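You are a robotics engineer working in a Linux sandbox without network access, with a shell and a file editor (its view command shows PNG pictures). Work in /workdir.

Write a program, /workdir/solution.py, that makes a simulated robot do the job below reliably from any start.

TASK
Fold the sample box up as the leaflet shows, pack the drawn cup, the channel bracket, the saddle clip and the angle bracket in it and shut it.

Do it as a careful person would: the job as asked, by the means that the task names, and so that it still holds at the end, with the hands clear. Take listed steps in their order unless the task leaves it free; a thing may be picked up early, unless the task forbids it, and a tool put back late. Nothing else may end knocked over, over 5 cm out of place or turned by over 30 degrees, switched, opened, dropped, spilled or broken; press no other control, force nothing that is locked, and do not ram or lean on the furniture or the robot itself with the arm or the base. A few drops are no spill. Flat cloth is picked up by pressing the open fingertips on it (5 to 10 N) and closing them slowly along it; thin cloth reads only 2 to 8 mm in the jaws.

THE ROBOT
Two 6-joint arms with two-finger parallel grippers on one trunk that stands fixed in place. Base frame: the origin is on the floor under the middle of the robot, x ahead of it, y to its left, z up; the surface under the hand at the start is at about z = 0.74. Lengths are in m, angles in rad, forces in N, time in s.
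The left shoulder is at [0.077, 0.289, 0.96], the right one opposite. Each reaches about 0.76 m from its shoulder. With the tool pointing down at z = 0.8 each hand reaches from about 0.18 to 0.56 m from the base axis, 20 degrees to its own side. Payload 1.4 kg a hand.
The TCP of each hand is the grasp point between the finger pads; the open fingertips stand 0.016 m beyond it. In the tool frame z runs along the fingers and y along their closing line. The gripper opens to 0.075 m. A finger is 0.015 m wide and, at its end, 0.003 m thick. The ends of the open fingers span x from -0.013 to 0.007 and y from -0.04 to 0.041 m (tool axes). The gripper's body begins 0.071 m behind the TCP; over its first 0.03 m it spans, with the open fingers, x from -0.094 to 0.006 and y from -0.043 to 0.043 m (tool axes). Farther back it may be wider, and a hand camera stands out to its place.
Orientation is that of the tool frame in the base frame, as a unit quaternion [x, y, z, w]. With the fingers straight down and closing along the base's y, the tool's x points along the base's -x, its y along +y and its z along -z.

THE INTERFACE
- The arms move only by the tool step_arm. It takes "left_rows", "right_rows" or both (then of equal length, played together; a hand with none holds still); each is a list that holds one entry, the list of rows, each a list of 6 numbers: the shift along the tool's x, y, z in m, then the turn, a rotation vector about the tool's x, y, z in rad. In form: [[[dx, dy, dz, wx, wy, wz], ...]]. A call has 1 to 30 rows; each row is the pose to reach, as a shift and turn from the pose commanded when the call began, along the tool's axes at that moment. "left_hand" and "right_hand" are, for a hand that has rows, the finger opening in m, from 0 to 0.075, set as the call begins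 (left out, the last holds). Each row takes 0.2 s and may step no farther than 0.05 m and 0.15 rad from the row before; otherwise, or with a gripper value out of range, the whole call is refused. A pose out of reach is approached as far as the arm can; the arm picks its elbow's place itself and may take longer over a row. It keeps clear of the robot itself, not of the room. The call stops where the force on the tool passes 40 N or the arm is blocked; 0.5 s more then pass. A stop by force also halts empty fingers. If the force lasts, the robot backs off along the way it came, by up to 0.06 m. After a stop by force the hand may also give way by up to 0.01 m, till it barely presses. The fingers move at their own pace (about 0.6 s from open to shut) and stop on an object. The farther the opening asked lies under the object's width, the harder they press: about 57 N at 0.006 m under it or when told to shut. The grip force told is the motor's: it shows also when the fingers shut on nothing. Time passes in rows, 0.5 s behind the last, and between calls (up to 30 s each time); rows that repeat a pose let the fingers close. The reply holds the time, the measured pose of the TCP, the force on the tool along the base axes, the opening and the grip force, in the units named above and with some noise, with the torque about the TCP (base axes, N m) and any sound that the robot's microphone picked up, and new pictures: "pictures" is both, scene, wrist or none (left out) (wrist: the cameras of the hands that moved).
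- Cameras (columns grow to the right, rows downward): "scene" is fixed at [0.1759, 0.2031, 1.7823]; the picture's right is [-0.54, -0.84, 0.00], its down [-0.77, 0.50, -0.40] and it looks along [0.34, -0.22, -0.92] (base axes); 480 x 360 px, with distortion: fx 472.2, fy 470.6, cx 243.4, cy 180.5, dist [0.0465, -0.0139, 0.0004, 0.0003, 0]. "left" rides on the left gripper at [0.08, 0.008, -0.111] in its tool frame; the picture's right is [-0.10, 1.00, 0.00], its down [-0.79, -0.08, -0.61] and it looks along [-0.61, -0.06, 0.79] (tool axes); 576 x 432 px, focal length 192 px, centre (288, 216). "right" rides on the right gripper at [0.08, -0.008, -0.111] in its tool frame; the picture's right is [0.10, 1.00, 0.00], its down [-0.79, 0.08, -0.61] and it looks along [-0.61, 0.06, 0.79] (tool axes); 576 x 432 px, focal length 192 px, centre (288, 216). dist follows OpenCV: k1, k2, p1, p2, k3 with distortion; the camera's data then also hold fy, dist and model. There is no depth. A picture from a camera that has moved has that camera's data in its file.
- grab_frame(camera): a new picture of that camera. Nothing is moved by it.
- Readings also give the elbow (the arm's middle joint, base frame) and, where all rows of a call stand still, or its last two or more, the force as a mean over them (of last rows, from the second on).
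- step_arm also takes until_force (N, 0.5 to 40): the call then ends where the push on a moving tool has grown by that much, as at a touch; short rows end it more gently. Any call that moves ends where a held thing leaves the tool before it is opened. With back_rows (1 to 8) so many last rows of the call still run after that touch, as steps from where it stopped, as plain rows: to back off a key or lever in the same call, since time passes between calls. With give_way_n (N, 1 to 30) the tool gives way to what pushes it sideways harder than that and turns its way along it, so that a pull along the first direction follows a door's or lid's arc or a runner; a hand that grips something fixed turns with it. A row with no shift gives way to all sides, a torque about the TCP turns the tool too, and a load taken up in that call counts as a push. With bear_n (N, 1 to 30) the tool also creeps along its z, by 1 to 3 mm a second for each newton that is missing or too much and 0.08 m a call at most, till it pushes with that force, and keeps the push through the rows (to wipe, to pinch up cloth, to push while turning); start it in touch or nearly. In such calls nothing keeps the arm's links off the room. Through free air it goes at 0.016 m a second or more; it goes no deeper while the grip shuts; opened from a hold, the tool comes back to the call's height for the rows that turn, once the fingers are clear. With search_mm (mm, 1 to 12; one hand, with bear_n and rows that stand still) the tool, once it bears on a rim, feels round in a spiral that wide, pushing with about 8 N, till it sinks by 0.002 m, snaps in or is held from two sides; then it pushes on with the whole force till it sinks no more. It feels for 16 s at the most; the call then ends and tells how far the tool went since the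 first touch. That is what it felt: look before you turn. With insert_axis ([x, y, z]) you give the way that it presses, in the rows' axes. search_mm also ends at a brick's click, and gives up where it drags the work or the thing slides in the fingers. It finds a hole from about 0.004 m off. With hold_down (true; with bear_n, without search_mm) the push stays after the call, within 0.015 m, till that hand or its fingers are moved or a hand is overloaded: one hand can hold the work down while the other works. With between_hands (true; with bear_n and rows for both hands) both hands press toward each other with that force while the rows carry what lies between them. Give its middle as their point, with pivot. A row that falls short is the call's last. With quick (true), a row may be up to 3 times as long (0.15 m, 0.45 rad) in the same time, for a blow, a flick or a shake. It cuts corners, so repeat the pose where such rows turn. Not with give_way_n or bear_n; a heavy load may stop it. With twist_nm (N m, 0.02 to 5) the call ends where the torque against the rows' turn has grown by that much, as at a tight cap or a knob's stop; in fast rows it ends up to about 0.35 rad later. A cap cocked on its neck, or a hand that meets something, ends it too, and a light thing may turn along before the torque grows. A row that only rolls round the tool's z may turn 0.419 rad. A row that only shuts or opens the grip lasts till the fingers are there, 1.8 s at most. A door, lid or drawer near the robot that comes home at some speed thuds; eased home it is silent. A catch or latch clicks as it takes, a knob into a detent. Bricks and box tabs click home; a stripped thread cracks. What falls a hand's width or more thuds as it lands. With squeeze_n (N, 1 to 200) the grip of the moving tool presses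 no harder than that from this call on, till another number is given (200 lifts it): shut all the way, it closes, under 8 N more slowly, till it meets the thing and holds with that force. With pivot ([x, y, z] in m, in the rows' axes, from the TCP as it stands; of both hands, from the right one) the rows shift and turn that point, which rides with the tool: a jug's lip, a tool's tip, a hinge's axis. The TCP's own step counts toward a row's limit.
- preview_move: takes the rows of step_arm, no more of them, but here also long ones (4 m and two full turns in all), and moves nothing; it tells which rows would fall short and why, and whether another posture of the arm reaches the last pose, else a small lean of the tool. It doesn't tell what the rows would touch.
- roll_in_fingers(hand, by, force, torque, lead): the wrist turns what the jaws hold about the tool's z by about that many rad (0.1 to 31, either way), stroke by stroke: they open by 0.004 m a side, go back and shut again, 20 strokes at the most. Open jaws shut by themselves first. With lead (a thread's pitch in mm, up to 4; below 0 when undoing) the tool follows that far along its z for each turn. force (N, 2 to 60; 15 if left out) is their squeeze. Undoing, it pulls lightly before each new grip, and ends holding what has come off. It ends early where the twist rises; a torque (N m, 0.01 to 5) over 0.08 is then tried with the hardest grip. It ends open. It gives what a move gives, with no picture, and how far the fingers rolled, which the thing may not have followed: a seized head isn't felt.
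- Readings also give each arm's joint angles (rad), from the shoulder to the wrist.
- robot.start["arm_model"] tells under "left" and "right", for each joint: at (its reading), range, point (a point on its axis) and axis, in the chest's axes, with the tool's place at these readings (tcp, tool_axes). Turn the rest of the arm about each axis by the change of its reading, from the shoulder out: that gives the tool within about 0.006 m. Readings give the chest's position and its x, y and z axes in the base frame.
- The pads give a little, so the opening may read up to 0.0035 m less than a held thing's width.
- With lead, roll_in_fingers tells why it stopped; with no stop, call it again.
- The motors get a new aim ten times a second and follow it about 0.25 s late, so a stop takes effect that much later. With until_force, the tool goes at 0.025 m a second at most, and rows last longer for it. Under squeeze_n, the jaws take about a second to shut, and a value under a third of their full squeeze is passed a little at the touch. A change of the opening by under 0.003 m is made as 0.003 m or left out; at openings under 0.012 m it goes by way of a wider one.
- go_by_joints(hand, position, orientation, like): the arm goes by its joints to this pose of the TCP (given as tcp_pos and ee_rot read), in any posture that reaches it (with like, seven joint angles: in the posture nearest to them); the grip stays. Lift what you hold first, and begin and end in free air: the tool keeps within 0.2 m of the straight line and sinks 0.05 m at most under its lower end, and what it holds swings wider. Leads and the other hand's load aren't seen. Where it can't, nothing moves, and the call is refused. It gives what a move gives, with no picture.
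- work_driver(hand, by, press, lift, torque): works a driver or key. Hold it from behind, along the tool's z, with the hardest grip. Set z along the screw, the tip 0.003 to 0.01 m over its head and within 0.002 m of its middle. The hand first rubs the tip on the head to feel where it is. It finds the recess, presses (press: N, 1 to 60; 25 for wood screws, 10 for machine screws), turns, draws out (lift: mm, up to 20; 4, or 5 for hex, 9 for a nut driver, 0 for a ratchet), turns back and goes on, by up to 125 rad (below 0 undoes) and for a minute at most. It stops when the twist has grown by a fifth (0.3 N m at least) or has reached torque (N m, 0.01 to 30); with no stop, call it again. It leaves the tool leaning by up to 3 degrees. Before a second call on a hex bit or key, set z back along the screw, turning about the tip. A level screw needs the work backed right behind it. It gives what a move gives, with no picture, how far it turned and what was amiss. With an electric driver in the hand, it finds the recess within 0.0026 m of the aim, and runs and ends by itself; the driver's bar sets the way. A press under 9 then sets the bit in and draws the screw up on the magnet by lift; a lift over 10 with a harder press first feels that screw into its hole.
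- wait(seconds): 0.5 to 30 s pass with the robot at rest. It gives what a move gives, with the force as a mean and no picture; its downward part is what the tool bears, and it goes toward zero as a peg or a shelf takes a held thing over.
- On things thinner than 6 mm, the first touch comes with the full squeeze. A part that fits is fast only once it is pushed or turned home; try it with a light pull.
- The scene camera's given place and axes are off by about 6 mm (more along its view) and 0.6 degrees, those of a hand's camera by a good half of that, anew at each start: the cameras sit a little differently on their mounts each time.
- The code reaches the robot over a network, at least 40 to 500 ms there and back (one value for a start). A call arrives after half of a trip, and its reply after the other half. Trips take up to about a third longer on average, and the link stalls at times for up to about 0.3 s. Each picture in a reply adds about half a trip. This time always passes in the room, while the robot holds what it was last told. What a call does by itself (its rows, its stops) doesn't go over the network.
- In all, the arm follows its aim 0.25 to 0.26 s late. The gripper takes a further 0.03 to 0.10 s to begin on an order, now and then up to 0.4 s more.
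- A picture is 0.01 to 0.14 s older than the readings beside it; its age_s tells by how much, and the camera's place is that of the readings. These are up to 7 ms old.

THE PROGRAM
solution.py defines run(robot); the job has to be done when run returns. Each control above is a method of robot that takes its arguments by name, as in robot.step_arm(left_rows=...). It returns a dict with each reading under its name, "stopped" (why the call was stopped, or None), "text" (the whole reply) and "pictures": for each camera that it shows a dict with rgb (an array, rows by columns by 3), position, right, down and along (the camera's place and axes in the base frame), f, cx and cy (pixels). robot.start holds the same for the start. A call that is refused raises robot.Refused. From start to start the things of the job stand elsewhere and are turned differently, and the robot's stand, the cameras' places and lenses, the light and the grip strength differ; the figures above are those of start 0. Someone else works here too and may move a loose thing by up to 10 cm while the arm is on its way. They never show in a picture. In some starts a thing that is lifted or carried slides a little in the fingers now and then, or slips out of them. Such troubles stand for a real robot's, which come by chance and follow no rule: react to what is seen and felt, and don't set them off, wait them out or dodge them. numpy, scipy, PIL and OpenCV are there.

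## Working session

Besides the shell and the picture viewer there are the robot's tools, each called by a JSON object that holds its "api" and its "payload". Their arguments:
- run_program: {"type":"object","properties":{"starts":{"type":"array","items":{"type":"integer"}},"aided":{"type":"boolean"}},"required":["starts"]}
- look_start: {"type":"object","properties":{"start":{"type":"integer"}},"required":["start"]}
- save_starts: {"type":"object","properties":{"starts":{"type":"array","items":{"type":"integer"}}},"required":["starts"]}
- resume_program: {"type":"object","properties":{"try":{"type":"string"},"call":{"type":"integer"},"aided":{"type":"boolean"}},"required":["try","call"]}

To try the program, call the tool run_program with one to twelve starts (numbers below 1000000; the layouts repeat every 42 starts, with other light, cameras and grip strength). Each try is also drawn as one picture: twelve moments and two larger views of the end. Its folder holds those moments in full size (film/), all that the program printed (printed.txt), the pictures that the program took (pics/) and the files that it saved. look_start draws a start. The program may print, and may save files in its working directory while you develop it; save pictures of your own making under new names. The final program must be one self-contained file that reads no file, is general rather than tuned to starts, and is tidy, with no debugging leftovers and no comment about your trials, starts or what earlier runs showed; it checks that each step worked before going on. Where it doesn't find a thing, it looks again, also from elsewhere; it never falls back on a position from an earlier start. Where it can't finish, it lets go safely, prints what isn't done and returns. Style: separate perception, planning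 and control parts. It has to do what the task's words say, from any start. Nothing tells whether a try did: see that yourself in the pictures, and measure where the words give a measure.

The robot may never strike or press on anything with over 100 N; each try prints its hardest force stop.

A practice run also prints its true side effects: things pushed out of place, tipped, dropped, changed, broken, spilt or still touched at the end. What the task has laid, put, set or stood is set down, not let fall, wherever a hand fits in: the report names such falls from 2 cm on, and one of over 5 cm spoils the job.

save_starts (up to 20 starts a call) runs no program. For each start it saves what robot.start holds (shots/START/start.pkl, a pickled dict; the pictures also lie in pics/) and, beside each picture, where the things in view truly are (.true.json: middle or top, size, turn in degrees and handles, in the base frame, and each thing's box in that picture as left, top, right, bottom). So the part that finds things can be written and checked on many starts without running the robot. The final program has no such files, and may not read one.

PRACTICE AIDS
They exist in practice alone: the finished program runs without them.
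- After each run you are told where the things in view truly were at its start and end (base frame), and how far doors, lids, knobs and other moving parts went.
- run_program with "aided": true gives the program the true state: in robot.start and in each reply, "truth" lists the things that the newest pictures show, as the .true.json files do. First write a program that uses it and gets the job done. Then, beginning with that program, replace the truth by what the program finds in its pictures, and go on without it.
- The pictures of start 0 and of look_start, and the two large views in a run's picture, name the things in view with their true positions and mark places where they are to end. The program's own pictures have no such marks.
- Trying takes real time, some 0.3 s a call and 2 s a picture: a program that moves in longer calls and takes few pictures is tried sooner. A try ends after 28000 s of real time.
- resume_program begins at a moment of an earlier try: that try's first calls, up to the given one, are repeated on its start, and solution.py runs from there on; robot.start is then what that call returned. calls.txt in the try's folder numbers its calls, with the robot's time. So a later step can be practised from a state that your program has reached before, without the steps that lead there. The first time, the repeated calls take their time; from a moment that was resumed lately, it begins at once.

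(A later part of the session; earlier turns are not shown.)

```bash
cd /workdir; cat src/s9a_moves.py
```

```text
# ======================================================================================== control: moves on card and parts

class Crease:
    """A crease as a hand works on it: a point of it, the way out over the flat panel, and the way along it to the hand's camera."""
    SITES = {'inner': ((-12, -139.4), (0, -1), (-1, 0), 46.6, 0), 'front': ((-5, -81.6), (0, -1), (-1, 0), 51, 0),
             'back': ((-15, 81.6), (0, 1), (-1, 0), 51.1, 12), 'flap': ((-12, 285.7), (0, 1), (-1, 0), 42.8, 0)}
    for end, s in ENDS.items():
        SITES.update({end + ' side': ((s * 86.6, -55), (s, 0), (0, -1), 51, 10), end + ' wing': ((s * 82.1, 249), (s, 0), (0, 1), 42.9, 12),
                      end + ' front ear': ((s * 86.6, -78.2), (s, 0), (0, -1), 51, 0), end + ' back ear': ((s * 86.6, 78.2), (s, 0), (0, 1), 51, 0)})

    def __init__(self, box, name):
        origin, outward, along, self.length, self.lean = self.SITES[name]
        self.origin, self.outward, self.along = box.at(*origin, 1.5), box.way(*outward, 0), box.way(*along, 0)

    def way(self, angle):
        return self.outward * np.cos(rad(angle)) + UP * np.sin(rad(angle))

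    def at(self, reach, angle=0, height=0):
        return self.origin + (self.way(angle) * reach + UP * height) / 1000

    def polar(self, place):
        """The angle and the reach of a place, as at() takes them."""
        out, up = (place - self.origin) @ self.outward, (place - self.origin) @ UP
        return 90 - np.degrees(np.arctan2(out, up)), 1000 * np.hypot(out, up)

    def tool(self, tilt):
        return frame(-self.way(90 + tilt) * np.cos(rad(self.lean)) - self.along * np.sin(rad(self.lean)), self.along)

    def fingertip(self, gap, outer):
        """The lowest corner of the finger on the panel's side of the hand, or of the other one."""
        return np.array([0.004 * (self.lean > 0), np.sign(self.tool(0)[:, 1] @ self.outward) * (gap if outer else -gap) / 2, TIP[2]])

    def beyond(self, wall, bend, reach):
        """A place on the outer face of the panel that follows this crease's wall, when the two are bent against each other."""
        return self.at(self.length, wall) + (reach * self.way(wall + bend) + 1.5 * self.way(wall + bend - 90)) / 1000

    def on_inner(self, wall, bend, reach):
        """The same for the inner wall, which follows the front wall by way of the rim."""
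        return self.beyond(wall, bend, reach) + 0.0068 * self.way(wall + bend / 2)


def press(arm, p, R, force):
    """Comes down on a place and bears on it."""
    arm.move((p + 0.01 * UP, R))
    arm.settle()
    arm.move((p, R), (p, R, force), step=0.008, hold=1)


def drag(rig, strokes):
    """Presses both hands' closed fingertips on the flat blank and takes it along."""
    down = -9 * UP
    rig.move({arm: [(start + 0.02 * UP, R), (start, R), (start, R, down)] for arm, (start, _, R) in strokes.items()}, step=0.01, hold=1)
    pulls = {arm: down + 5 * unit(end - start) for arm, (start, end, _) in strokes.items()}
    rig.move({arm: [(start, R, pulls[arm]), (end, R, pulls[arm])] for arm, (start, end, R) in strokes.items()}, step=0.012, hold=1)
    ends = {arm: (np.r_[arm.pose()[0][:2], end[2]], R) for arm, (_, end, R) in strokes.items()}
    rig.move({arm: [(p, R, down), (p, R), (p + 0.06 * UP, R)] for arm, (p, R) in ends.items()})


def wall_pose(box, name, height=0, along=0):
    """The pose for pinching the front wall or the far side from above."""
    return box.at(*{'front': (along, -78.2), 'far side': (86.6, along - 10)}[name], 36 + height), Crease(box, name).tool(0)


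def pinch_wall(arm, box, name, squeeze, along=0):
    arm.move(wall_pose(box, name, 40, along), wall_pose(box, name, 0, along), gap=0.035, step=0.015)
    arm.settle()
    arm.move(gap=0.0, squeeze_n=squeeze, hold=6)


def release_wall(arm):
    arm.move(arm.goal[:2], gap=0.035, squeeze_n=200, hold=2)
    arm.rise(0.06)


def slide(arm, box, name, goal):
    """Pinches a standing wall and slides the box to the goal by it."""
    pinch_wall(arm, box, name, 30)
    arm.move(*[wall_pose(box.towards(goal, share), name) for share in np.linspace(0, 1, 5)], step=0.015, turn=0.05, hold=1)
    arm.settle()
    release_wall(arm)


def stroke(arm, crease, angle, behind, tilt):
    """One fingertip holds the card down behind the crease; the other hooks the flat panel's cut edge, and the hand tips it up.

    Tells whether the edge stayed on the finger.
    """
    gap = min(FULL_GAP, (crease.length + behind + 7) / 1000)
    p, level, tipped, force = crease.at(-behind, 0, 1.5), crease.tool(tilt), crease.tool(angle), -25 * UP
    pull = force - 3 * crease.outward
    arm.use_point(crease.fingertip(gap, outer=False))
    arm.move((p + 0.02 * UP, level), gap=gap)
    arm.anchor()
    press(arm, p, level, force)
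    # The outer fingertip sticks on the table until the tipping has eased it, so the tipping begins slowly.
    arm.point = crease.fingertip(gap - 0.006, outer=False)
    arm.move((p, level, pull), (p, crease.tool(5), pull), gap=0.02, squeeze_n=12, turn=0.01)
    arm.point = crease.fingertip(max(arm.opening, gap - 0.01), outer=False)
    arm.move((p, tipped, 0.8 * pull), turn=0.05)
    arm.rig.wait(1.2)
    hooked = arm.opening > 0.036
    arm.move((p, tipped), (p + 0.007 * UP, tipped), (p + 0.03 * UP, tipped), gap=gap, step=0.012)
    return hooked


def loosen(arm, crease, angles, behind):
    """Strokes a flat panel up to each of the angles, after which its edge stays clear of the table."""
    for angle in angles:
        if not any(stroke(arm, crease, angle, behind, tilt) for tilt in (-3.2, -4.8, -2)):
            raise Trouble('the finger slips off the edge of the card')


def push_over(arm, crease, start, top):
    """Gets a fingertip under a raised panel's edge and pushes it far past upright, so that it springs back to about upright."""
    gap, R, length = (crease.length + 8) / 1000, crease.tool(0), crease.length
    height = length * np.sin(rad(start))

    def tip(angle):
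        depth = np.clip(height - 4, 0 if angle < 60 else 10, 12)
        return (crease.at(length, angle, -depth) if angle < 90 else crease.at(length - depth, angle)) + 0.0015 * crease.way(angle - 90)

    arm.use_point(crease.fingertip(gap, outer=True))
    arm.move((crease.at(length + 6, 0, 15 + height), R), gap=gap, squeeze_n=200)
    arm.move((tip(start) + 0.006 * crease.outward, R), step=0.01)
    arm.settle()
    onward = 0.0
    for i, angle in enumerate([start, *np.arange(start + 10, 76, 12)]):
        onward += 2.5 * (i == 1)
        arm.move((tip(angle), R, onward * crease.way(angle + 90) - np.interp(angle, (20, 70), (7, 2)) * crease.way(angle)), step=0.006)
        onward = np.clip(onward + 0.8 * arm.lack(crease.way(angle + 90))[0] * (i > 0), 0, 8)
    onward, inward, radius, aim, dwell = max(onward, 3), 2.0, length - 10, None, 0
    for _ in range(20):
        now, reach = crease.polar(arm.pose()[0])
        dwell += now > top - 3 or dwell > 0
        if dwell > 4:
            break
        onward = np.clip(onward + (0 if aim is None else np.clip(0.25 * (aim - now), -2, 1.8)), 0, 15)
        inward, aim = np.clip(inward + 0.3 * (reach - radius), -5, 5), min(now + 12, top)
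        arm.move((crease.at(radius, aim), R, onward * crease.way(now + 96) - inward * crease.way(now)), step=0.006, hold=3 * (dwell > 0))
    arm.move(*[(tip(angle) + 0.006 * crease.way(angle - 90), R) for angle in np.arange(top, 65, -12)], step=0.012)
    arm.rise(0.03)


def ear_pose(box, name, angle, side=88, height=0, turn=None):
    """The pose for pinching an ear from above. The hand is turned to suit the ear's fold, or else by turn."""
    crease, s = Crease(box, name), ENDS[name.split()[0]]

    def way(fold):
        return crease.along * np.cos(rad(fold)) + crease.way(side + 90) * np.sin(rad(fold))

    return crease.at(34 + height, side) + way(angle) * (0.038 + 0.006 * s), frame(-crease.way(88), s * way(angle if turn is None else turn))


def ear_range(arm, box, name, top):
    """The first and the last fold up to top at which the wrist can follow an ear."""
    within = [angle for angle in np.arange(top, max(0, box.folds[name]) - 2, -2)[::-1] if arm.slack(*ear_pose(box, name, angle)) > 0.02]
    if len(within) < 10:
        raise Trouble(f'the {name} is out of reach')
    return within[0], within[-1]


def turn_ear(arm, box, name, top):
    """Pinches an ear and turns it far in, so that it springs back to about square."""
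    now, side = box.folds[name], box.folds[name.split()[0] + ' side']
    first, last = ear_range(arm, box, name, top)
    arm.move(ear_pose(box, name, now, side, 35, first), gap=0.04, squeeze_n=200)
    arm.move(ear_pose(box, name, now, side, 0, first), step=0.015)
    arm.move(ear_pose(box, name, first, side), gap=0.0, hold=3)
    arm.move(*[ear_pose(box, name, angle) for angle in np.linspace(first, last, 21)], turn=0.14)
    arm.rig.wait(5)
    arm.move(*[ear_pose(box, name, angle) for angle in np.linspace(last, 95, 8)], turn=0.14)
    arm.move(gap=0.024, hold=1)
    arm.move(ear_pose(box, name, 95, height=45))


class FrontLift:
    """Lifts the front wall by the inner wall's edge with the outer fingertip. Folds are (wall, bend of the inner wall against it)."""
    GAP, TILT = 0.06, -10

    def __init__(self, arm, box, depth):
        self.arm, self.crease = arm, Crease(box, 'front')
        self.R, self.start = self.crease.tool(self.TILT), (box.folds['front'], box.folds['rim'] + box.folds['inner'])
        self.depth = min(depth, self.edge(*self.start)[2] - TABLE - 0.0015)

    def edge(self, wall, bend):
        return self.crease.on_inner(wall, bend, 46.6)

    def tip(self, wall, bend):
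        if wall + bend < 90 + self.TILT:
            return self.edge(wall, bend) - self.depth * self.crease.way(90 + self.TILT)
        return self.crease.on_inner(wall, bend, 46.6 - 1000 * self.depth)

    def lift(self, *stages):
        arm, crease, way = self.arm, self.crease, [np.array(self.start)]
        arm.use_point(crease.fingertip(self.GAP, outer=True))
        arm.move((self.edge(*self.start) + 0.012 * crease.outward + 0.025 * UP, self.R), gap=self.GAP, squeeze_n=200)
        arm.move((self.tip(*self.start) + 0.007 * crease.outward, self.R), step=0.01)
        arm.settle()
        for stage in stages:
            way += list(np.linspace(way[-1], stage, 2 + int(abs(sum(stage) - sum(way[-1])) / 16))[1:])
        onward = inward = 0.0
        for i, folds in enumerate(way + way[-1:]):
            low = sum(folds) < 45
            out = unit(self.edge(*folds) - crease.origin) if low else crease.way(sum(folds))
            ahead = np.cross(np.cross(crease.outward, UP), out)
            onward, inward = onward + 1.2 * (i == 1), 4.5 if low else inward
            arm.move((self.tip(*folds), self.R, onward * ahead - inward * out), step=0.006)
            more = (arm.lack(ahead)[0] * (i > 0), 0) if low else arm.lack(ahead, -out)
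            onward, inward = np.clip(onward + 0.8 * more[0], 0, 9), np.clip(inward + 0.8 * more[1], -6, 8)

    def begin(self):
        """A first lift, after which the edge stands high enough for a deeper hold."""
        self.lift((35, 35))
        self.arm.rig.wait(3)
        self.arm.move(*[(self.tip(angle, angle) + 0.008 * self.crease.way(2 * angle - 90), self.R) for angle in np.linspace(35, 16, 6)], step=0.015)
        self.arm.move((self.arm.goal[0] + 0.04 * UP + 0.02 * self.crease.outward, self.R))

    def crease_rim(self):
        """Stands the wall up, then bends the inner wall over with a push close to the rim, so that the wall's top crease gives too."""
        self.lift((55, 25), (88, 22))
        arm, crease, top = self.arm, self.crease, self.crease.at(51, 90)
        force, aim = 3.0, None
        for _ in range(12):
            lever = arm.pose()[0] - top
            now = np.degrees(np.arctan2(-lever @ crease.outward, lever[2]))
            if now > 88:
                break
            if aim is not None:
                force = np.clip(force + (2 if now < aim - 12 else 0.7 if now < aim - 6 else -0.7 if now > aim + 3 else 0), 0, 11)
            aim = min(max(now, 0) + 18, 95)
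            arm.move((top + 0.019 * crease.way(90 + aim), self.R, force * crease.way(np.interp(now, (0, 30, 72, 78), (183, 212, 277, 283)))), step=0.006, hold=1)
        arm.rig.wait(3)
        arm.move(*[(arm.goal[0] + up * UP + out * crease.outward, self.R) for up, out in ((0.01, 0), (0.03, 0.02), (0.05, 0.07))], step=0.012)


def roll_over(arm, box):
    """The inner fingertip pushes the inner wall over and down while the outer one backs the front wall; then the tabs are drawn home."""
    crease, wall, bend = Crease(box, 'front'), box.folds['front'], box.folds['rim'] + box.folds['inner']
    tilt, gap, forces = np.interp(bend, (65, 100), (-12, -30)), 0.036, np.array([2.0, 0.0])
    R, upright = crease.tool(tilt), crease.tool(0)

    def push(reach, height, R, **options):
        arm.move((crease.at(reach, 0, height), R, -forces @ (UP, crease.outward)), step=0.005, **options)
        forces[:] = np.clip(forces + 0.8 * arm.lack(-UP, -crease.outward) * (1, height < 40), (-6 * (height < 25), -2), (14, 6))

    way = [crease.on_inner(*folds, 24) for folds in ((wall, bend), (wall / 2 + 45, bend + 10), (88, max(bend + 20, 75)))]
    start = way[0] + 0.018 * crease.way(wall + bend - 90)
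    arm.use_point(crease.fingertip(gap, outer=False))
    arm.move((start + 0.03 * UP, R), (start, R), gap=gap, squeeze_n=200, step=0.015)
    arm.move(*[(p, R) for p in way], step=0.008)
    arm.use_point(crease.fingertip(gap, outer=True))
    for i, height in enumerate([*np.linspace(np.clip(box.local(arm.goal[0])[2] - 4, 24, 56), 24, 5), 24]):
        push(2.5, height, crease.tool(min(0, tilt + 12 + 9 * i)))
    if arm.pose()[0][2] > TABLE + 0.04:
        raise Trouble('the inner wall does not go down')
    for gap, height in ((0.026, 20), (0.016, 16)):
        arm.point = crease.fingertip(gap, outer=True)
        push(1.5, height, upright, gap=gap, hold=2)
    draw_tabs(arm, crease)


def draw_tabs(arm, crease):
    """Astride the rolled front wall: pinches it flat, then slides down it with a light grip, which draws the tabs into their slots."""
    upright = crease.tool(0)
    arm.use_point(TIP)
    for _ in range(3):
        arm.move((crease.at(-2, 0, 16), crease.tool(-8)), gap=0.0, turn=0.035, hold=2)
        arm.move((crease.at(-3.4, 0, 16), upright), turn=0.05, hold=1)
        if arm.opening < 0.011:
            break
    for squeeze in (12, 5):
        # The gripper leaves out a small change of its squeeze.
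        if arm.grip > 20:
            arm.move(gap=0.0, squeeze_n=squeeze, hold=3)
    for force in (10, 15, 20, 25) * (0.005 < arm.opening < 0.013):
        arm.move((crease.at(-3.4, 0, 7), upright, -force * UP), step=0.005, hold=2)
        if arm.pose()[0][2] < TABLE + 0.009:
            break
    arm.move((arm.pose()[0], upright, -4 * UP), hold=1)
    arm.move(gap=0.03, squeeze_n=200, hold=2)
    arm.rise(0.08)


def pinch_home(arm, box):
    """Comes down astride a rolled front wall whose tabs have missed their slots, and draws them in."""
    crease = Crease(box, 'front')
    arm.move((crease.at(-2, 0, 80), crease.tool(0)), gap=0.035, squeeze_n=200)
    arm.move((crease.at(-2, 0, 16), crease.tool(0)), step=0.012)
    arm.settle()
    draw_tabs(arm, crease)


def press_rim(arm, box):
    """Pushes the rim down, harder and harder, until the tabs click."""
    p, R = box.at(0, -77.5, 54), box.tool((0, 0, -1), (-1, 0, 0))
    arm.move((p + 0.03 * UP, R), gap=0.0, squeeze_n=200, hold=1)
    press(arm, p, R, -10 * UP)
    for force in (18, 25, 30):
        arm.move((p, R, -force * UP), hold=5)
        if arm.rig.clicks > 1:
            break
    arm.rise(0.04)


def wing_pose(box, wall, bend=0, back=0):
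    """The pose for pinching the near wing while the back wall and the lid stand at these folds."""
    crease, angle = Crease(box, 'back'), wall + bend
    R = frame(-crease.way(90 + 0.2 * angle), crease.way(0.2 * angle))
    return crease.beyond(wall, bend, 77) + 0.063 * crease.along + 0.0295 * crease.way(angle + 90) - R[:, 2] * back / 1000, R


def lift_by_wing(arm, box):
    """Swings the lid up by its wing, which turns between the fingers, so that it stays raised."""
    start = box.folds['back'], box.folds['lid']
    arm.move(wing_pose(box, *start, back=40), gap=0.035, squeeze_n=12)
    arm.move(wing_pose(box, *start), step=0.015)
    arm.move(gap=0.0, hold=6)
    arm.move(*[wing_pose(box, *folds) for folds in np.linspace(start, (76, 0), 13)], step=0.02)
    arm.rig.wait(5)
    arm.move(*[wing_pose(box, angle) for angle in np.linspace(76, 44, 6)], step=0.02)
    arm.move(gap=0.03, squeeze_n=200, hold=2)
    arm.move(wing_pose(box, 44, back=85))


def lid_slope(box):
    """How steeply the lid's far edge stands over the back wall's foot."""
    return box.folds['back'] + 0.75 * box.folds['lid']


def is_raised(box):
    """Whether a finger gets in behind the lid."""
    return box.folds['back'] > 12 and lid_slope(box) > 15


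def sweep_pose(box, wall, bend):
    """The pose in which the outer fingertip bears on the lid from behind."""
    crease = Crease(box, 'back')
    if wall + bend < 85:
        return crease.beyond(wall, bend, 153) + 0.001 * crease.outward - 0.016 * crease.way(85), crease.tool(-5)
    return crease.beyond(wall, bend, 137), crease.tool(-5)


def sweep_folds(box, last):
    """The back wall's and the lid's folds on the way up from how they stand now."""
    start = np.array([box.folds['back'], box.folds['lid']])
    upright = (90, np.clip(start[1], 0, last))
    return [*np.linspace(start, upright, 2 + int(max(90 - start[0], 0) / 13)), *np.linspace(upright, (90, last), 4)[1:]]


def sweep(arm, box, last):
    """Pushes the lid up from behind until the back wall stands and the lid leans in by the last angle."""
    crease, folds = Crease(box, 'back'), sweep_folds(box, last)
    p, R = sweep_pose(box, *folds[0])
    arm.move((p + 0.016 * crease.outward + 0.04 * UP, R), (p + 0.012 * crease.outward - 0.005 * UP, R), step=0.015)
    for wall, bend in folds:
        arm.move((*sweep_pose(box, wall, bend), crease.way(wall + bend + 90) - 2 * crease.way(wall + bend) * (wall + bend < 50)), step=0.012, hold=1)


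def ease_back(arm, box, last):
    """After a sweep: lets the lid and the back wall spring back against the fingertip, and lifts off."""
    outward = Crease(box, 'back').outward
    poses = [sweep_pose(box, *folds) for folds in ((90, last), (90, 0), (70, 8), (50, 8), (40, 6))]
    arm.move(*[(p + 0.008 * outward, R) for p, R in poses], step=0.015)
    arm.move((arm.goal[0] + 0.015 * outward + 0.04 * UP, arm.goal[1]), (arm.goal[0] + 0.015 * outward + 0.1 * UP, arm.goal[1]))


def straddle_pose(box, bend):
    """The open hand across the hinge: the outer fingertip backs the back wall, the other one lies on the lid and keeps it at this fold."""
    wall, lid = np.array([83.6, 38.6]), np.array([-np.sin(rad(bend)), np.cos(rad(bend))])
    hinge = np.array([81.6, 52.6]) + 1.5 * lid[::-1] * (1, -1) - wall
    across = hinge + lid * (np.sqrt((hinge @ lid) ** 2 - hinge @ hinge + 70 ** 2) - hinge @ lid)
    return box.at(0, *wall), box.tool((0, -across[1], across[0]), (-1, 0, 0))


def straddle(arm, box):
    """After a sweep: slides the hand down to the hinge without letting the lid go."""
    p, R = straddle_pose(box, 50)
    arm.move((arm.goal[0], R))
    arm.move(*[(p + box.way(0, back, up), R) for back, up in ((0.012, 0.022), (0.014, 0), (0.002, 0))], step=0.015)
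    arm.move((*straddle_pose(box, 62), -2 * UP), turn=0.06)


def tuck_pose(box, bend, reach, tilt, force=(0, 0, 0), height=0):
    """A place on the lid for the front hand's inner fingertip, with the force to push with."""
    crease = Crease(box, 'back')
    return crease.beyond(90, bend, reach) + height / 1000 * UP, crease.tool(tilt), box.way(*force)


def tuck_in(arm, backing, box):
    """One fingertip presses the lid down while the other bends the flap in, until the flap has entered; then the lid goes flat."""
    crease, p, R = Crease(box, 'back'), *straddle_pose(box, 42)
    arm.move(tuck_pose(box, 52, 138, 0), tuck_pose(box, 60, 138, 0, (0, 0, -0.5)), tuck_pose(box, 66, 136, 0, (0, 0, -1)), step=0.012)
    down = 1.0
    for bend, reach, tilt, pull in ((66, 116, 0, 0.5), (66, 100, 0, 2.5), (66, 87, 0, 5), (67, 86, 2, 7), (71, 86, 5, 7), (76, 86, 8, 7), (80, 87, 11, 6), (80, 87, 11, 4)):
        arm.rig.move({arm: [tuck_pose(box, bend, reach, tilt, (0, pull, -down))], backing: [(p, R, box.way(0, -0.9 * pull, 0))]}, step=0.008, hold=1)
        down = np.clip(down + 0.8 * arm.lack(-UP)[0], 1, 8)
    arm.point = crease.fingertip(FULL_GAP, outer=True)
    arm.rig.move({arm: [tuck_pose(box, 80, 88, 8, (0, 0, -2.5))], backing: [(p, R)]}, gaps={arm: FULL_GAP}, hold=2)
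    arm.move(tuck_pose(box, 84, 90, 0, (0, 0, -3)), tuck_pose(box, 90, 90, -8, (0, 0, -6)), hold=3)
    arm.move(tuck_pose(box, 90, 92, -8, height=20), tuck_pose(box, 90, 108, 0, height=65), tuck_pose(box, 90, 130, 0, height=145), step=0.015)
    backing.move((p + box.way(0, 0.05, 0.05), R), (p + box.way(0, 0.1, 0.1), R))


def take(grip):
    """Closes on a part and lifts it just clear. Tells whether the fingers hold something of its width."""
    arm = grip.arm
    arm.move(grip.pose(grip.part, 0.026), gap=grip.gap)
    arm.settle()
    arm.move(grip.pose(grip.part), step=0.01)
    arm.settle()
    arm.move(gap=0.0, squeeze_n=30, hold=7)
    if not -0.005 < arm.opening - grip.width < 0.005:
        arm.move(gap=grip.gap, hold=2)
        arm.rise(0.04)
        return False
    arm.loaded = True
    arm.move(grip.pose(grip.part, 0.012), step=0.008)
    return True


def set_down(grip, target):
    """Lowers the held part until it stands, lets go and rises."""
    arm = grip.arm
    press(arm, *grip.pose(target), -1.5 * UP)
    arm.loaded = False
    arm.move(grip.pose(target), gap=grip.width + 0.011, hold=3)
    arm.move(grip.pose(target, 0.025), step=0.01)
```

```bash
cd /workdir; sed -n 1,300p src/s9b_job.py
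```

```text
# ======================================================================================== the job

# Where a closed hand holds the box down: place, the fingers' way, the camera's side and the force, all in the box's axes.
HOLDS = {'base': ((-13, 40, 3), (0.1, -0.85, -1), (-1, 0, 0), (0, 0, -28)),
         'back of the base': ((-11, 69, 3), (0.28, -0.8, -1), (-1, -0.15, 0), (0, 0, -28)),
         'lid': ((-13, 150, 3), (0.27, 0.92, -1), (-1, -0.13, 0), (0, 0, -25)),
         'lid further out': ((-13, 166, 3), (0.27, 0.85, -1), (-1, -0.13, 0), (0, 0, -25)),
         'rim': ((-5, -61, 55), (0.3, 2.2, -1), (-1, 0, 0), (0, 0, -20)),
         'rim further out': ((35, -61, 55), (0.3, 2.2, -1), (-1, 0, 0), (0, 3, -18))}
FRONT_FOLDS = {('front',): np.r_[0:70:3, 78, 84, 90], ('rim', 'inner'): np.r_[0:70:3.7, 80, 90]}
LID_FOLDS = {('back',): np.arange(0, 97, 6), ('lid',): np.arange(-6, 97, 6)}


class Job:
    """The steps. Each first looks how things stand, does what is left to do, and ends only when it has seen the result."""

    def __init__(self, robot):
        self.calibration = Calibration()
        self.rig = Rig(robot, self.calibration)
        self.eyes, self.room, self.arms = Eyes(self.rig), Room(), list(self.rig.arms.values())
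        self.holds, self.standing = {}, set()

    def steps(self):
        return [('find the blank and the parts', self.survey), ('make room', self.make_room),
                ('fold up the sides', self.fold_sides), ('turn in the front ears', self.fold_front_ears),
                ('roll and lock the front wall', self.fold_front), ('turn in the back ears', self.fold_back_ears),
                ('fold the wings and the flap', self.fold_lid_edges), ('raise the back wall', self.raise_back),
                ('pack the parts', self.pack), ('shut the lid', self.shut)]

    def work(self):
        steps = self.steps()
        while steps and self.attempt(*steps[0]):
            steps.pop(0)
        self.let_go()
        print('Not done: ' + ', '.join(title for title, _ in steps) + '.' if steps else 'The box is folded, packed and shut.')

    def attempt(self, title, step):
        for _ in range(5):
            try:
                step()
                return True
            except (Trouble, self.rig.robot.Refused) as trouble:
                print(f'Trying to {title}: {trouble}')
                self.let_go()
        return False

    @property
    def box(self):
        return self.room.box

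    @property
    def lid_arm(self):
        return self.rig.arms['left' if self.box.mirror > 0 else 'right']

    @property
    def front_arm(self):
        return self.lid_arm.other

    # ---- moving about

    def travel(self, arm, p, R, gap=None, point=TIP, load=None):
        if self.holds.pop(arm.hand, None):
            arm.rise(0.02)
        arm.use_point(point)
        arm.wobble = np.zeros(6)
        arm.move(*route(arm, p, R, self.room, arm.opening if gap is None else max(arm.opening, gap), load), gap=gap)
        arm.anchor()

    def rest(self, *arms):
        for arm in sorted(arms, key=lambda arm: -SIDE[arm.hand] * arm.goal[0][1]):
            p, R = rest_pose(arm.hand)
            if np.linalg.norm(arm.goal[0] - p) > 0.001:
                self.travel(arm, p, R)

    def let_go(self):
        """Opens the fingers a little, backs both hands off the work and takes them aside."""
        self.holds.clear()
        for _ in range(3):
            try:
                for arm in sorted(self.arms, key=lambda arm: -arm.goal[0][2]):
                    arm.use_point(TIP)
                    p, R = arm.pose()
                    arm.move((p, R), gap=min(FULL_GAP, arm.opening + 0.01), squeeze_n=200, hold=2)
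                    arm.move((p + np.clip(TABLE + 0.2 - p[2], 0, 0.07) * unit(UP - R[:, 2]), R), step=0.015)
                self.rest(*self.arms)
                return
            except (Stopped, self.rig.robot.Refused):
                continue

    def hold(self, arm, name):
        """Holds the box down with this arm, having taken the other one aside."""
        place, z, x, force = HOLDS[name]
        if self.holds.get(arm.hand) == name:
            return
        self.rest(arm.other)
        self.approach(arm, lambda box: (box.at(*place) + 0.04 * UP, box.tool(z, x)), gap=0.0)
        arm.move(gap=0.0, squeeze_n=200)
        press(arm, self.box.at(*place), self.box.tool(z, x), self.box.way(*force))
        self.holds[arm.hand] = name

    # ---- looking at the box

    def look(self, arm, *searches):
        """Updates the box, and the arm's place against it, from that arm's camera; searches for it if it has been moved.

        Gives the share of the outline that was seen where it was expected.
        """
        views = [self.eyes.view(arm.hand)]
        box = track_box(views, self.box, self.calibration, searches)
        quality, amount = box_quality(views, box)
        if quality < 0.6 or amount < 25:
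            views += [self.eyes.view(camera) for camera in ('scene', arm.other.hand) if camera not in self.holds]
            moved = search_box(views, box, 0.14, box.yaw + rad(np.arange(-45, 46, 3)))
            box = max((track_box(views, guess, self.calibration, searches) for guess in (self.box, moved)), key=lambda guess: box_score(views, guess))
            box = track_box(views, box, self.calibration, searches)
            if max(box_quality(seen, box)[0] for seen in (views, views[:1])) < 0.45:
                raise Trouble('the box does not look as it should')
        sought = {name: box.folds[name] for ranges in searches for names in ranges for name in names}
        self.room.move_box(self.box.changed(box.middle, box.yaw, sought))
        arm.wobble = views[0].wobble
        return quality

    def approach(self, arm, pose_for, *searches, gap=None, point=TIP):
        """Goes to a pose that depends on the box and looks from there; follows if the box is elsewhere."""
        for _ in range(3):
            before = self.box
            self.travel(arm, *pose_for(before), gap, point)
            self.look(arm, *searches)
            if np.linalg.norm(self.box.middle - before.middle) < 0.015:
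                return
            if self.holds:
                raise Trouble('the box has slipped')
        raise Trouble('the box does not stay in its place')

    def survey(self):
        """Finds the blank, calibrates arms and cameras on it, and maps the table and the parts."""
        self.rest(*self.arms)
        self.calibration.values[:] = 0
        views = [self.eyes.view(camera) for camera in ('scene', *SIDE)]
        box = search_box(views, Box((0.42, 0), 0, 1), 0.3, rad(np.arange(-180, 180, 5)))
        if np.cos(box.yaw) < 0:
            box = Box(box.middle, wrap(box.yaw + np.pi), -1)
        kept = []
        for arm in self.arms:
            for p, R in survey_poses(arm.hand, box):
                if arm.slack(p, R) > -0.1:
                    self.travel(arm, p, R)
                    views.append(self.eyes.view(arm.hand))
                    if register(views[-1], box, self.calibration):
                        kept.append(views[-1])
                        box = fit_box(kept, box, self.calibration, (3, 3), shift=0.03, wobble=0.002, calibrate=True)
            self.rest(arm)
        views.append(self.eyes.view('scene'))
        kept += [view for view in (views[0], views[-1]) if register(view, box, self.calibration)]
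        if min(sum(view.camera == hand for view in kept) for hand in SIDE) < 5:
            raise Trouble('the blank is not seen well enough')
        box = fit_box(kept, box, self.calibration, (3, 3, 3), shift=0.03, wobble=0.002, calibrate=True)
        if max(abs(view.wobble).max() for view in kept) > 0.012:
            raise Trouble('the blank has moved while it was measured')
        for view in views:
            self.calibration.place(view)
        table = Table(views, box)
        self.room.table, self.room.box = table, box
        self.room.parts = share_out(fit_parts(views, table, SHAPES, likely_places(views, table)), {}, 0.4)

    def bring_box(self, work):
        """Takes the box to the station for a stage of the work, unless it is there: by a wall if one stands."""
        arm = self.front_arm
        for _ in range(10):
            goal = station(self.box, self.room.table, work)
            if np.linalg.norm(goal.middle - self.box.middle) < 0.009 and abs(self.box.yaw) < rad(3) and not snag(self.box, self.room.table, work):
                return
            wall = next((name for name in ('front', 'far side') if name in self.standing), None)
            if wall:
                self.rest(arm.other)
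                self.approach(arm, lambda box: wall_pose(box, wall, 60), gap=0.035)
                slide(arm, self.box, wall, goal)
                self.room.move_box(self.box.towards(goal, 1))
            else:
                strokes, after = plan_drag(arm, self.lid_arm, self.room, goal)
                for dragger, (start, _, R) in strokes.items():
                    self.travel(dragger, start + 0.03 * UP, R, 0.0)
                drag(self.rig, strokes)
                self.room.move_box(after)
            self.look(arm)
        raise Trouble('the box does not come to its place')

    # ---- parts

    def note_parts(self, views, near=None):
        """Updates the parts that any of the views shows, near a place or anywhere. Gives their names."""
        known, table, fits = self.room.parts, self.room.table, []
        names = [name for name in SHAPES if near is None or name not in known or np.linalg.norm(known[name].middle - near) < 0.2]
        expected = [] if near is None else [known[name].middle for name in names if name in known]
        for view in views:
            places = likely_places([view], table, near, 0.13)[:6] + expected
            fits += fit_parts([view], table, names, [self.room.on_floor(place) for place in places])
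        found = share_out(fits, known, 0.45)
        known.update(found)
        return set(found)

    def search_parts(self):
        """Looks over the whole table for parts."""
        views = []
        for arm in self.arms:
            self.rest(arm.other)
            for x, y in ((0.21, 0.45), (0.45, 0.55), (0.62, 0.4), (0.6, 0.15), (0.23, 0.15)):
                for p, R in viewpoints(arm.hand, np.array([x, y * SIDE[arm.hand], TABLE]))[:1]:
                    self.travel(arm, p, R)
                    views.append(self.eyes.view(arm.hand))
        self.rest(*self.arms)
        self.note_parts(views + [self.eyes.view('scene')])

    def locate(self, name):
        """Makes sure where a part is by a close look; searches the table if it is not about where it was."""
        for _ in range(3):
            if name in self.room.parts:
                place = self.room.parts[name].middle
                arm = min(self.arms, key=lambda arm: np.linalg.norm(place - shoulder(arm.hand)))
                self.rest(arm.other)
                for p, R in viewpoints(arm.hand, place):
                    self.travel(arm, p, R)
                    if name in self.note_parts([self.eyes.view(arm.hand)], place):
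                        return
                del self.room.parts[name]
            self.search_parts()
        raise Trouble(f'the {name} is not to be found')

    def work_area(self):
        return swept_area(self.box, [station(self.box, self.room.table, work) for work in STATIONS])

    def park_places(self, name):
        area = self.work_area()
        return lambda arm: parking_places(arm, self.room.parts[name], self.room, area)

    def reach_for(self, name, places_for):
        """Takes a hand over a part and makes sure from there where it lies. Gives the grip and the part's target, or None if there is none."""
        seen = hidden = False
        for _ in range(7):
            part = self.room.parts[name]
            plan = plan_carry(part, self.arms, self.room, places_for)
            if plan is None:
                return None
            arm, (p, R) = plan[0].arm, plan[0].pose(plan[0].part, 0.035)
            if seen and np.linalg.norm(arm.goal[0] - p) < 0.02 and np.linalg.norm(turn_between(arm.goal[1], R)) < 0.35:
                return plan
            self.rest(arm.other)
            self.travel(arm, p, R, plan[0].gap)
            if hidden:
                return plan
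            seen = name in self.note_parts([self.eyes.view(arm.hand)], part.middle)
            if not seen:
                self.locate(name)
            hidden = np.linalg.norm(self.room.parts[name].middle - part.middle) < (0.004 if seen else 0.012)
        raise Trouble(f'the {name} does not stay in its place')

    def over_box(self, grip, target):
        """Takes a held part over its target in the box and looks at the box from there. Gives the target as it is then."""
        before = self.box
        self.travel(grip.arm, *grip.pose(target, 0.07), load=grip.load())
        self.look(grip.arm)
        if np.linalg.norm(self.box.middle - before.middle) > 0.025 or abs(self.box.yaw - before.yaw) > 0.2:
            raise Trouble('the box has been moved')
        return target.moved(before, self.box)

    def deliver(self, grip, target):
        self.travel(grip.arm, *grip.pose(target, 0.02), load=grip.load())
        set_down(grip, target)
        self.room.parts[target.name] = target

    def carry(self, name, places_for):
        """Takes a part to one of some places. Tells whether there was a way; the room then has the part where it was last seen."""
        plan = self.reach_for(name, places_for)
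        if plan is None:
            return False
        grip, target = plan
        arm = grip.arm
        del self.room.parts[name]
        try:
            if take(grip):
                self.deliver(grip, self.over_box(grip, target) if self.box.holds(target) else target)
            else:
                self.room.parts[name] = grip.part
        except Trouble as trouble:
            self.room.parts[name] = Part(name, self.room.on_floor(arm.pose()[0]), 0, match=0)
            if 'left the tool' not in str(trouble) and arm.opening < grip.width + 0.005:
                del self.room.parts[name]
                self.deliver(grip, grip.part)
            raise
        place = self.room.parts[name]
        self.travel(arm, *grip.pose(place, 0.07))
        if name not in self.note_parts([self.eyes.view(arm.hand)], place.middle):
            self.locate(name)
        return True

    def in_the_way(self, part):
        """Whether a part lies where the box has to go, or too far off to be taken from above."""
        return from_shoulder(part.middle) > 0.48 or np.linalg.norm(self.work_area() - part.middle[:2], axis=1).min() < 0.052

    def confirm_parts(self, least):
```

```bash
cd /workdir; sed -n 300,530p src/s9b_job.py; cat dev/layer.py
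```

```text
    def confirm_parts(self, least):
        """Takes a close look at each part that has not been seen so well."""
        for name in SHAPES:
            if name not in self.room.parts or self.room.parts[name].match < least:
                self.locate(name)

    def make_room(self):
        self.confirm_parts(0.55)
        for _ in range(12):
            waiting = sorted(filter(self.in_the_way, self.room.parts.values()), key=lambda part: part.middle[0])
            if not waiting:
                return
            if not any(self.carry(part.name, self.park_places(part.name)) for part in waiting):
                break
        raise Trouble('a part cannot be moved aside')

    def pack(self):
        self.rest(*self.arms)
        self.confirm_parts(0.45)
        for _ in range(14):
            name = next((name for name in SHAPES if not well_packed(self.box, self.room.parts[name])), None)
            if name is None:
                return
            if not (self.carry(name, lambda arm: packing_places(arm, self.room.parts[name], self.room)) or self.carry(name, self.park_places(name))):
                raise Trouble(f'there is no grip on the {name}')
        raise Trouble('the parts do not get into the box')

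    # ---- folds

    def expect(self, folds):
        self.room.box = self.box.changed(folds=folds)

    def look_at_panel(self, arm, name):
        """Gives the fold of a side, a wing or the flap. A low one shows best from within, a standing one from above."""
        for _ in range(2):
            low = self.box.folds[name] < 40
            ears = [{(panel.name,): np.arange(-60, 100, 4)} for panel in PANELS if panel.parent == name and not low]
            self.approach(arm, lambda box: (Crease(box, name).at(-30 if low else 20, 0, 75), Crease(box, name).tool(0)),
                          {(name,): np.arange(0, 60 if low else 125, 4)}, *ears, gap=0.06)
            if low == (self.box.folds[name] < 40):
                break
        return self.box.folds[name]

    def start_panel(self, arm, name, behind):
        if self.box.folds[name] < 40 and self.look_at_panel(arm, name) < 8:
            if name == 'near wing' and snag(self.box, self.room.table, 'lid'):
                raise Trouble("the box has crept too close to the table's edge")
            self.expect({name: 12})
            loosen(arm, Crease(self.box, name), (16, 24), behind)

    def fold_up(self, arm, name, enough, top):
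        """Pushes a started panel over until it stays at about the given fold at least."""
        for pushes in range(4):
            angle = self.look_at_panel(arm, name)
            if angle >= enough - 2 * max(pushes - 1, 0):
                self.standing.add(name)
                return
            if pushes and angle < 8:
                break
            top = min(top + (pushes > 1 and angle > 50) * (3 + enough - angle), 170)
            self.expect({name: enough + 5})
            push_over(arm, Crease(self.box, name), max(angle, 12), top)
        raise Trouble(f'the {name} does not stay up')

    def fold_sides(self):
        for name, work, top in (('far side', 'far side', 153), ('near side', 'walls', 151)):
            if name not in self.standing:
                self.bring_box(work)
                self.hold(self.lid_arm, 'back of the base')
                self.start_panel(self.front_arm, name, 16)
                self.fold_up(self.front_arm, name, 83, top)

    def fold_ear(self, arm, name, enough, top):
        """Turns an ear in until it stays square: one that sticks out would jam the wall that comes up behind it."""
        side = name.split()[0] + ' side'
        for turns in range(4):
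            self.approach(arm, lambda box: ear_pose(box, name, 45, height=51, turn=ear_range(arm, box.changed(folds={name: 0}), name, top)[0] + 30),
                          {(side,): np.arange(66, 110, 4)}, {(name,): np.arange(-60, 125, 3)}, gap=0.04)
            box = self.box
            if box.folds[name] >= enough - 2 * max(turns - 1, 0):
                return
            top = min(top + (box.folds[name] > 70) * (3 + enough - box.folds[name]), 166)
            self.expect({name: enough + 3})
            turn_ear(arm, box, name, top)
        raise Trouble(f'the {name} does not stay in')

    def fold_front_ears(self):
        self.bring_box('walls')
        self.hold(self.lid_arm, 'back of the base')
        for end in ENDS:
            self.fold_ear(self.front_arm, end + ' front ear', 84, 152)

    def fold_front(self):
        """Rolls the front wall over the ears until both of its tabs have clicked into the base."""
        arm, remedies = self.front_arm, itertools.cycle((press_rim, pinch_home))
        square = {name: 90 for name in ('near side', 'far side', 'near front ear', 'far front ear')}
        locked = {**square, 'front': 90, 'rim': 85, 'inner': 95}
        self.bring_box('walls')
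        self.hold(self.lid_arm, 'base')
        for _ in range(9):
            clicked = self.rig.clicks > 1
            self.expect(locked if clicked else {})
            self.approach(arm, lambda box: (box.at(-8, -135 + 0.5 * box.folds['front'], 75 + 0.4 * box.folds['front']), Crease(box, 'front').tool(0)),
                          *[] if clicked else [FRONT_FOLDS])
            box = self.box
            wall, bend = box.folds['front'], box.folds['rim'] + box.folds['inner']
            if wall > 78 and bend > 150:
                self.expect(locked)
                if clicked:
                    self.standing.add('front')
                    return
                next(remedies)(arm, box)
            elif wall > 35 and bend > 35:
                self.expect(locked)
                roll_over(arm, box)
            elif wall + bend > 22 and wall > 7:
                self.expect({'front': 52, 'rim': 30, 'inner': 20})
                FrontLift(arm, box, 0.032).crease_rim()
            else:
                if 2 * wall + bend < 10:
                    loosen(arm, Crease(box, 'inner'), (22, 31), 18)
                    box = box.changed(folds={'front': 0, 'rim': 3, 'inner': 9})
                self.expect({'front': 15, 'rim': 8, 'inner': 12})
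                FrontLift(arm, box, 0.014).begin()
        raise Trouble('the front wall does not lock')

    def fold_back_ears(self):
        self.bring_box('back ears')
        self.hold(self.front_arm, 'rim')
        for end in ENDS:
            self.fold_ear(self.lid_arm, end + ' back ear', 88, 160)

    def fold_lid_edges(self):
        self.bring_box('lid')
        self.rest(self.front_arm)
        for name in ('far wing', 'flap', 'near wing'):
            self.start_panel(self.lid_arm, name, 18)
        for name, holder, enough, top in (('near wing', 'lid', 93, 164), ('far wing', 'lid', 93, 164), ('flap', 'lid further out', 58, 113)):
            if name not in self.standing:
                self.hold(self.front_arm, holder)
                self.fold_up(self.lid_arm, name, enough, top)

    def look_at_lid(self):
        self.approach(self.lid_arm, lambda box: wing_pose(box, min(lid_slope(box), 70), back=85), LID_FOLDS, gap=0.035)

    def lift_lid(self):
        """Swings up a lid that lies too low for a finger to get behind it. The box would tip unless held by its front wall."""
        arm, holder = self.lid_arm, self.front_arm
        self.rest(arm)
        self.approach(holder, lambda box: wall_pose(box, 'front', 60, along=30), gap=0.035)
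        pinch_wall(holder, self.box, 'front', 50, along=30)
        holder.move((*holder.goal[:2], -14 * UP))
        self.holds[holder.hand] = 'front wall'
        for lifts in itertools.count():
            self.look_at_lid()
            if is_raised(self.box):
                break
            if lifts == 3:
                self.expect({end + ' back ear': 80 for end in ENDS})
                raise Trouble('the lid does not come up')
            lift_by_wing(arm, self.box)
            self.expect({'back': 25, 'lid': 0})
        release_wall(holder)
        self.holds.clear()

    def sweep_lid(self, last):
        """Raises the lid until it leans in by the last angle, and leaves the hand bearing on it."""
        arm = self.lid_arm
        if not is_raised(self.box):
            self.lift_lid()
        self.hold(self.front_arm, 'rim further out')
        self.look_at_lid()
        if not is_raised(self.box):
            raise Trouble('the lid has sunk back')
        p, R = sweep_pose(self.box, *sweep_folds(self.box, last)[0])
        self.travel(arm, p + self.box.way(0, 0.018, 0.06), R, 0.07, Crease(self.box, 'back').fingertip(0.07, outer=True))
        sweep(arm, self.box, last)

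    def raise_back(self):
        if min(self.box.folds[end + ' back ear'] for end in ENDS) < 82:
            self.fold_back_ears()
        self.bring_box('shut')
        self.sweep_lid(20)
        self.rig.wait(6)
        ease_back(self.lid_arm, self.box, 20)
        self.expect({'back': 43, 'lid': 7})
        self.rest(self.lid_arm)
        self.approach(self.front_arm, lambda box: wall_pose(box, 'front', 60), LID_FOLDS)
        if self.box.folds['back'] < 20:
            raise Trouble('the back wall does not stay raised')

    def shut(self):
        arm, backing = self.front_arm, self.lid_arm
        if lid_slope(self.box) < 75:
            self.bring_box('shut')
        else:
            self.look_at_lid()
            if self.box.is_shut:
                return
        self.sweep_lid(46)
        self.expect({'back': 88, 'lid': 46})
        if self.look(backing, {('back',): np.arange(76, 95, 3), ('lid',): np.arange(30, 66, 3)}) < 0.7:
            self.look(backing, LID_FOLDS)
        if self.box.folds['back'] < 70:
            raise Trouble('the back wall has not come up')
        straddle(backing, self.box)
        self.expect({'back': 90, 'lid': 60})
        point = Crease(self.box, 'back').fingertip(0.06, outer=True)
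        self.holds.clear()
        p, R, _ = arm.goal
        arm.move((p, R), (p + self.box.way(0, -0.005, 0.008), R), (p + self.box.way(0, -0.08, 0.03), R), step=0.015)
        self.approach(arm, lambda box: tuck_pose(box, 52, 138, 0, height=45)[:2], {('lid',): np.arange(36, 76, 3)}, gap=0.06, point=point)
        tuck_in(arm, backing, self.box)
        self.expect({'back': 90, 'lid': 90, 'flap': 88, 'near wing': 92, 'far wing': 92})
        self.rest(backing)
        self.rig.wait(10)
        if self.look(arm) < 0.88:
            self.look(arm, LID_FOLDS, {('flap',): np.arange(-20, 100, 6)})
        if not self.box.is_shut:
            raise Trouble('the lid has not stayed shut')


def run(robot):
    Job(robot).work()


# ---------------------------------------------------------------- development layer
import pickle, base64, traceback, time, zlib
np.set_printoptions(precision=3, suppress=True, linewidth=200)
TRUTH, DUMP, NOTES, LOG, COUNT = {}, {}, [], [], {'scene': 0, 'left': 0, 'right': 0}
RESUME = None; STEP = [0]; CLOCK = [0]; CALL0 = [0]; STOP_AT = None; JOB = [None]
def note(*a):
    NOTES.append(f"[{len(LOG) + CALL0[0]} t{CLOCK[0]:.0f}] " + ' '.join(f'{x:.3g}' if isinstance(x, float) else str(x) for x in a))
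_print = print
def print(*a): note('PRINT', *a); _print(*a)
def absorb(r):
    CLOCK[0] = r.get('clock', CLOCK[0])
    for t in r.get('truth') or []: TRUTH[t['name']] = dict(t, call=len(LOG))
class Recorder:
    def __init__(s, robot): s._r = robot; s.start = robot.start; s.Refused = robot.Refused; absorb(robot.start)
    def __getattr__(s, name):
        f = getattr(s._r, name)
        def call(**kw):
            try: r = f(**kw)
            except s.Refused as e: note('REFUSED', name, str(e)[:200]); raise
            small = {k: v for k, v in r.items() if k != 'pictures'}
            small['pictures'] = {c: {k: v for k, v in p.items() if k != 'rgb'} for c, p in (r.get('pictures') or {}).items()}
            for c in small['pictures']: COUNT[c] += 1; small['pictures'][c]['index'] = COUNT[c]
            if JOB[0]: small['arms'] = {a.hand: (a.goal, a.point, a.joint_error(a.joints)) for a in JOB[0].arms}
            LOG.append((name, kw, small)); absorb(r)
            for l in r['text'].split('\n'):
                if l != 'taken' and (not l.startswith(('left', 'right', 'chest', 'clock', 'stops so', 'truth')) or 'reach' in l or 'short' in l): note('   >', l[:170])
            return r
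        return call
_view = Eyes.view
def view(self, camera):
    v = _view(self, camera); v.index = COUNT[camera]; DUMP.setdefault('views', {})[camera, v.index] = (len(LOG), v.joints, self.tints[camera], {h: (a.balls().astype('f4')) for h, a in self.rig.arms.items()}, v.drift); SEEN.append((camera, v.index)); return v
Eyes.view = view; SEEN = []
def plain(o):
    if isinstance(o, dict): return {k: plain(v) for k, v in o.items() if k not in ('frames', 'shape', 'rig')}
    if isinstance(o, (list, tuple)): return type(o)(plain(v) for v in o)
    if hasattr(o, '__dict__'): return {'__class__': type(o).__name__, **plain(o.__dict__)}
    return o
def true_name(n, mirror):
    n = {'front': 'front wall', 'rim': 'wall top', 'inner': 'inner wall', 'back': 'back wall', 'flap': 'lid flap'}.get(n, n).replace('wing', 'lid wing')
    return 'sample box ' + n.replace('near', 'left' if mirror > 0 else 'right').replace('far', 'right' if mirror > 0 else 'left')
def true_pose():
    T = TRUTH.get('sample box')
    return (np.array(T['centre']), wrap(rad(T['yaw']), np.pi), T['tilt']) if T else None
def gauge():
    return DUMP.get('gauge')
def from_truth(p):
    c, yaw, g = gauge(); return g + rz(yaw) @ ((np.array(p) - c) * [1, 1, 0])
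TOLD = {}
_look = Job.look
def look(self, arm, *searches):
    n0 = len(SEEN); before = self.box; t0 = time.process_time(); QUAL.clear()
    try: return _look(self, arm, *searches)
    finally:
        b = self.box; loose = {n for r in searches for ns in r for n in ns}; out = []
        for n, a in b.folds.items():
            t = TRUTH.get(true_name(n, b.mirror), {}); tv = t.get('now') if t.get('call', -99) >= len(LOG) - 3 else None
            if n in loose or abs(a - TOLD.get(n, 0)) > 4 or (tv is not None and abs(tv - a) > 5):
                out.append(''.join(w[0] for w in n.split()) + (n[1] if ' ' not in n else '') + f'={a:.0f}' + (f'({tv:.0f})' if tv is not None else '')); TOLD[n] = a
        e = ''
        if true_pose() and gauge():
            p, yaw, tilt = true_pose(); d = (b.middle - from_truth(p)) * 1000; e = f"err {d[0]:.0f},{d[1]:.0f},{np.degrees(wrap(b.yaw - yaw - gauge()[1], np.pi)):.0f}" + (f' TILT{tilt}' if tilt else '')
        note('look', ','.join(f'{c[0]}{i}' for c, i in SEEN[n0:]), 'q' + '/'.join(f'{q:.2f}:{a:.0f}' for q, a in QUAL), f'at {b.middle[0] * 1000:.0f},{b.middle[1] * 1000:.0f},{np.degrees(b.yaw):.0f}', e, f'w{abs(arm.wobble).max() * 1000:.0f}', *out)
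        DUMP.setdefault('looks', []).append((len(LOG), SEEN[n0:], plain(before), searches, plain(b)))
        DUMP.setdefault('moments', {})[len(LOG) + CALL0[0]] = (STEP[0], state(self))
Job.look = look; QUAL = []
_bq = box_quality
def box_quality(*a): r = _bq(*a); QUAL.append(r); return r
_np = Job.note_parts
def note_parts(self, views, near=None):
    r = _np(self, views, near); note('parts', ','.join(f'{v.camera[0]}{v.index}' for v in views), *[part_note(self.room.parts[n]) for n in r])
    if STEP[0]: DUMP.setdefault('moments', {})[len(LOG) + CALL0[0]] = (STEP[0], state(self))
    DUMP.setdefault('partlooks', []).append((len(LOG), [(v.camera, v.index) for v in views], near, plain(self.box))); return r
Job.note_parts = note_parts
def part_note(P):
    t = TRUTH.get(P.name); s = f"{P.name[:3]} {P.match:.2f} {P.middle[0] * 1000:.0f},{P.middle[1] * 1000:.0f}"
    if t and gauge(): s += f" ({np.linalg.norm((P.middle - from_truth(t['centre']))[:2]) * 1000:.0f}mm {np.degrees(wrap(P.yaw - rad(t['yaw']) - gauge()[1], P.shape.period)):.0f}d" + (f" TILT{t['tilt']}" if t.get('tilt') else '') + ')'
    return s
_survey = Job.survey
def survey(self):
    _survey(self); b = self.box
    if true_pose(): p, yaw, _ = true_pose(); DUMP['gauge'] = (p, wrap(b.yaw - yaw, np.pi), b.middle)
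    DUMP['cal'] = self.calibration.values.copy(); DUMP['table'] = plain(self.room.table); DUMP['box0'] = plain(b)
    note('survey', 'mirror', b.mirror, f'at {b.middle[0] * 1000:.0f},{b.middle[1] * 1000:.0f},{np.degrees(b.yaw):.0f}', 'edge', self.room.table.limits[0], 'leaflet', self.room.table.tall[:, 0].min(), *[part_note(P) for P in self.room.parts.values()])
Job.survey = survey
def traced(name, obj=None):
    f = getattr(obj, name) if obj else globals()[name]
    def g(*a, **k):
        note(name, *[round(x) if isinstance(x, float) else x for x in a if isinstance(x, (int, float, str))], *[f"{x.arm.hand[0]} {x.part.name[:3]} w{x.width * 1000:.0f} tilt{np.degrees(np.arccos(-x.axes[2, 2])):.0f}" for x in a if isinstance(x, Grip)])
        r = f(*a, **k)
        if name == 'stroke': NOTES[-1] += f' -> {r}'
        if name == 'take': note('   took', r, round(a[0].arm.opening * 1000, 1))
        return r
    setattr(obj, name, g) if obj else globals().__setitem__(name, g)
for n in 'drag slide stroke push_over turn_ear roll_over press_rim pinch_home lift_by_wing sweep ease_back straddle tuck_in take set_down'.split(): traced(n)
traced('begin', FrontLift); traced('crease_rim', FrontLift); traced('let_go', Job); traced('locate', Job); traced('search_parts', Job)
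BIAS = [0, 0, 0]
_tuck = tuck_in
def tuck_in(arm, backing, box):
    real = tuck_pose
    globals()['tuck_pose'] = lambda b, *a, **k: (lambda r: (r[0] + b.way(*BIAS) / 1000, *r[1:]))(real(b, *a, **k))
    try: _tuck(arm, backing, box)
    finally: globals()['tuck_pose'] = real
def state(job):
    return dict(cal=job.calibration.values.copy(), arms={a.hand: plain(a.__dict__) for a in job.arms}, reading={k: v for k, v in job.rig.reading.items() if k not in ('pictures', 'truth')}, clicks=job.rig.clicks,
                tints=dict(job.eyes.tints), room=plain(job.room), holds=dict(job.holds), standing=set(job.standing), gauge=gauge())
def restore(job, st):
    job.calibration.values[:] = st['cal']; job.rig.reading = dict(st['reading']); job.rig.clicks = st['clicks']; job.eyes.tints = st['tints']; job.eyes.samples = {}; job.holds = st['holds']; job.standing = st.get('standing') or {n for n, a in st['room']['box']['folds'].items() if a > 58}; DUMP['gauge'] = st['gauge']
    for a in job.arms: a.__dict__.update(st['arms'][a.hand])
    r = st['room']; b = r['box']; job.room.box = Box(b['middle'], b['yaw'], b['mirror'], b['folds']); t = Table.__new__(Table); t.__dict__.update({k: v for k, v in r['table'].items() if k != '__class__'}); job.room.table = t
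    job.room.parts = {n: Part(n, p['middle'], p['yaw'], p['match']) for n, p in r['parts'].items()}
    DUMP['cal'] = st['cal']; DUMP['table'] = r['table']
TRIES = {}; MAX_TRIES = 2
class Enough(BaseException): pass
_attempt = Job.attempt
def attempt(self, title, step):
    k = [t for t, _ in self.steps()].index(title)
    if RESUME and k < RESUME[0]: return True
    DUMP.setdefault('states', {})[k] = (len(LOG) + CALL0[0], state(self))
    if k == STOP_AT: raise Enough
    note(f'=== {k}', title); STEP[0] = k
    def counted():
        TRIES[k] = TRIES.get(k, 0) + 1
        if TRIES[k] > MAX_TRIES: raise Enough
        step()
    return _attempt(self, title, counted)
Job.attempt = attempt
def run(robot):
    global RESUME
    t0 = time.process_time()
    try:
        rec = Recorder(robot)
        if RESUME:
            RESUME = pickle.loads(zlib.decompress(base64.b64decode(RESUME))); CALL0[0] = RESUME[1]; rec.start = {**RESUME[2]['reading'], 'pictures': {}}
        job = JOB[0] = Job(rec)
        if RESUME: restore(job, RESUME[2])
        job.work()
    except Enough: pass
    except Exception: note(traceback.format_exc()); _print(traceback.format_exc()[-300:])
    finally:
        note('cpu', round(time.process_time() - t0))
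        open('notes.txt', 'w').write('\n'.join(NOTES) + '\n'); pickle.dump((LOG, plain(DUMP)), open('log.pkl', 'wb'))
```

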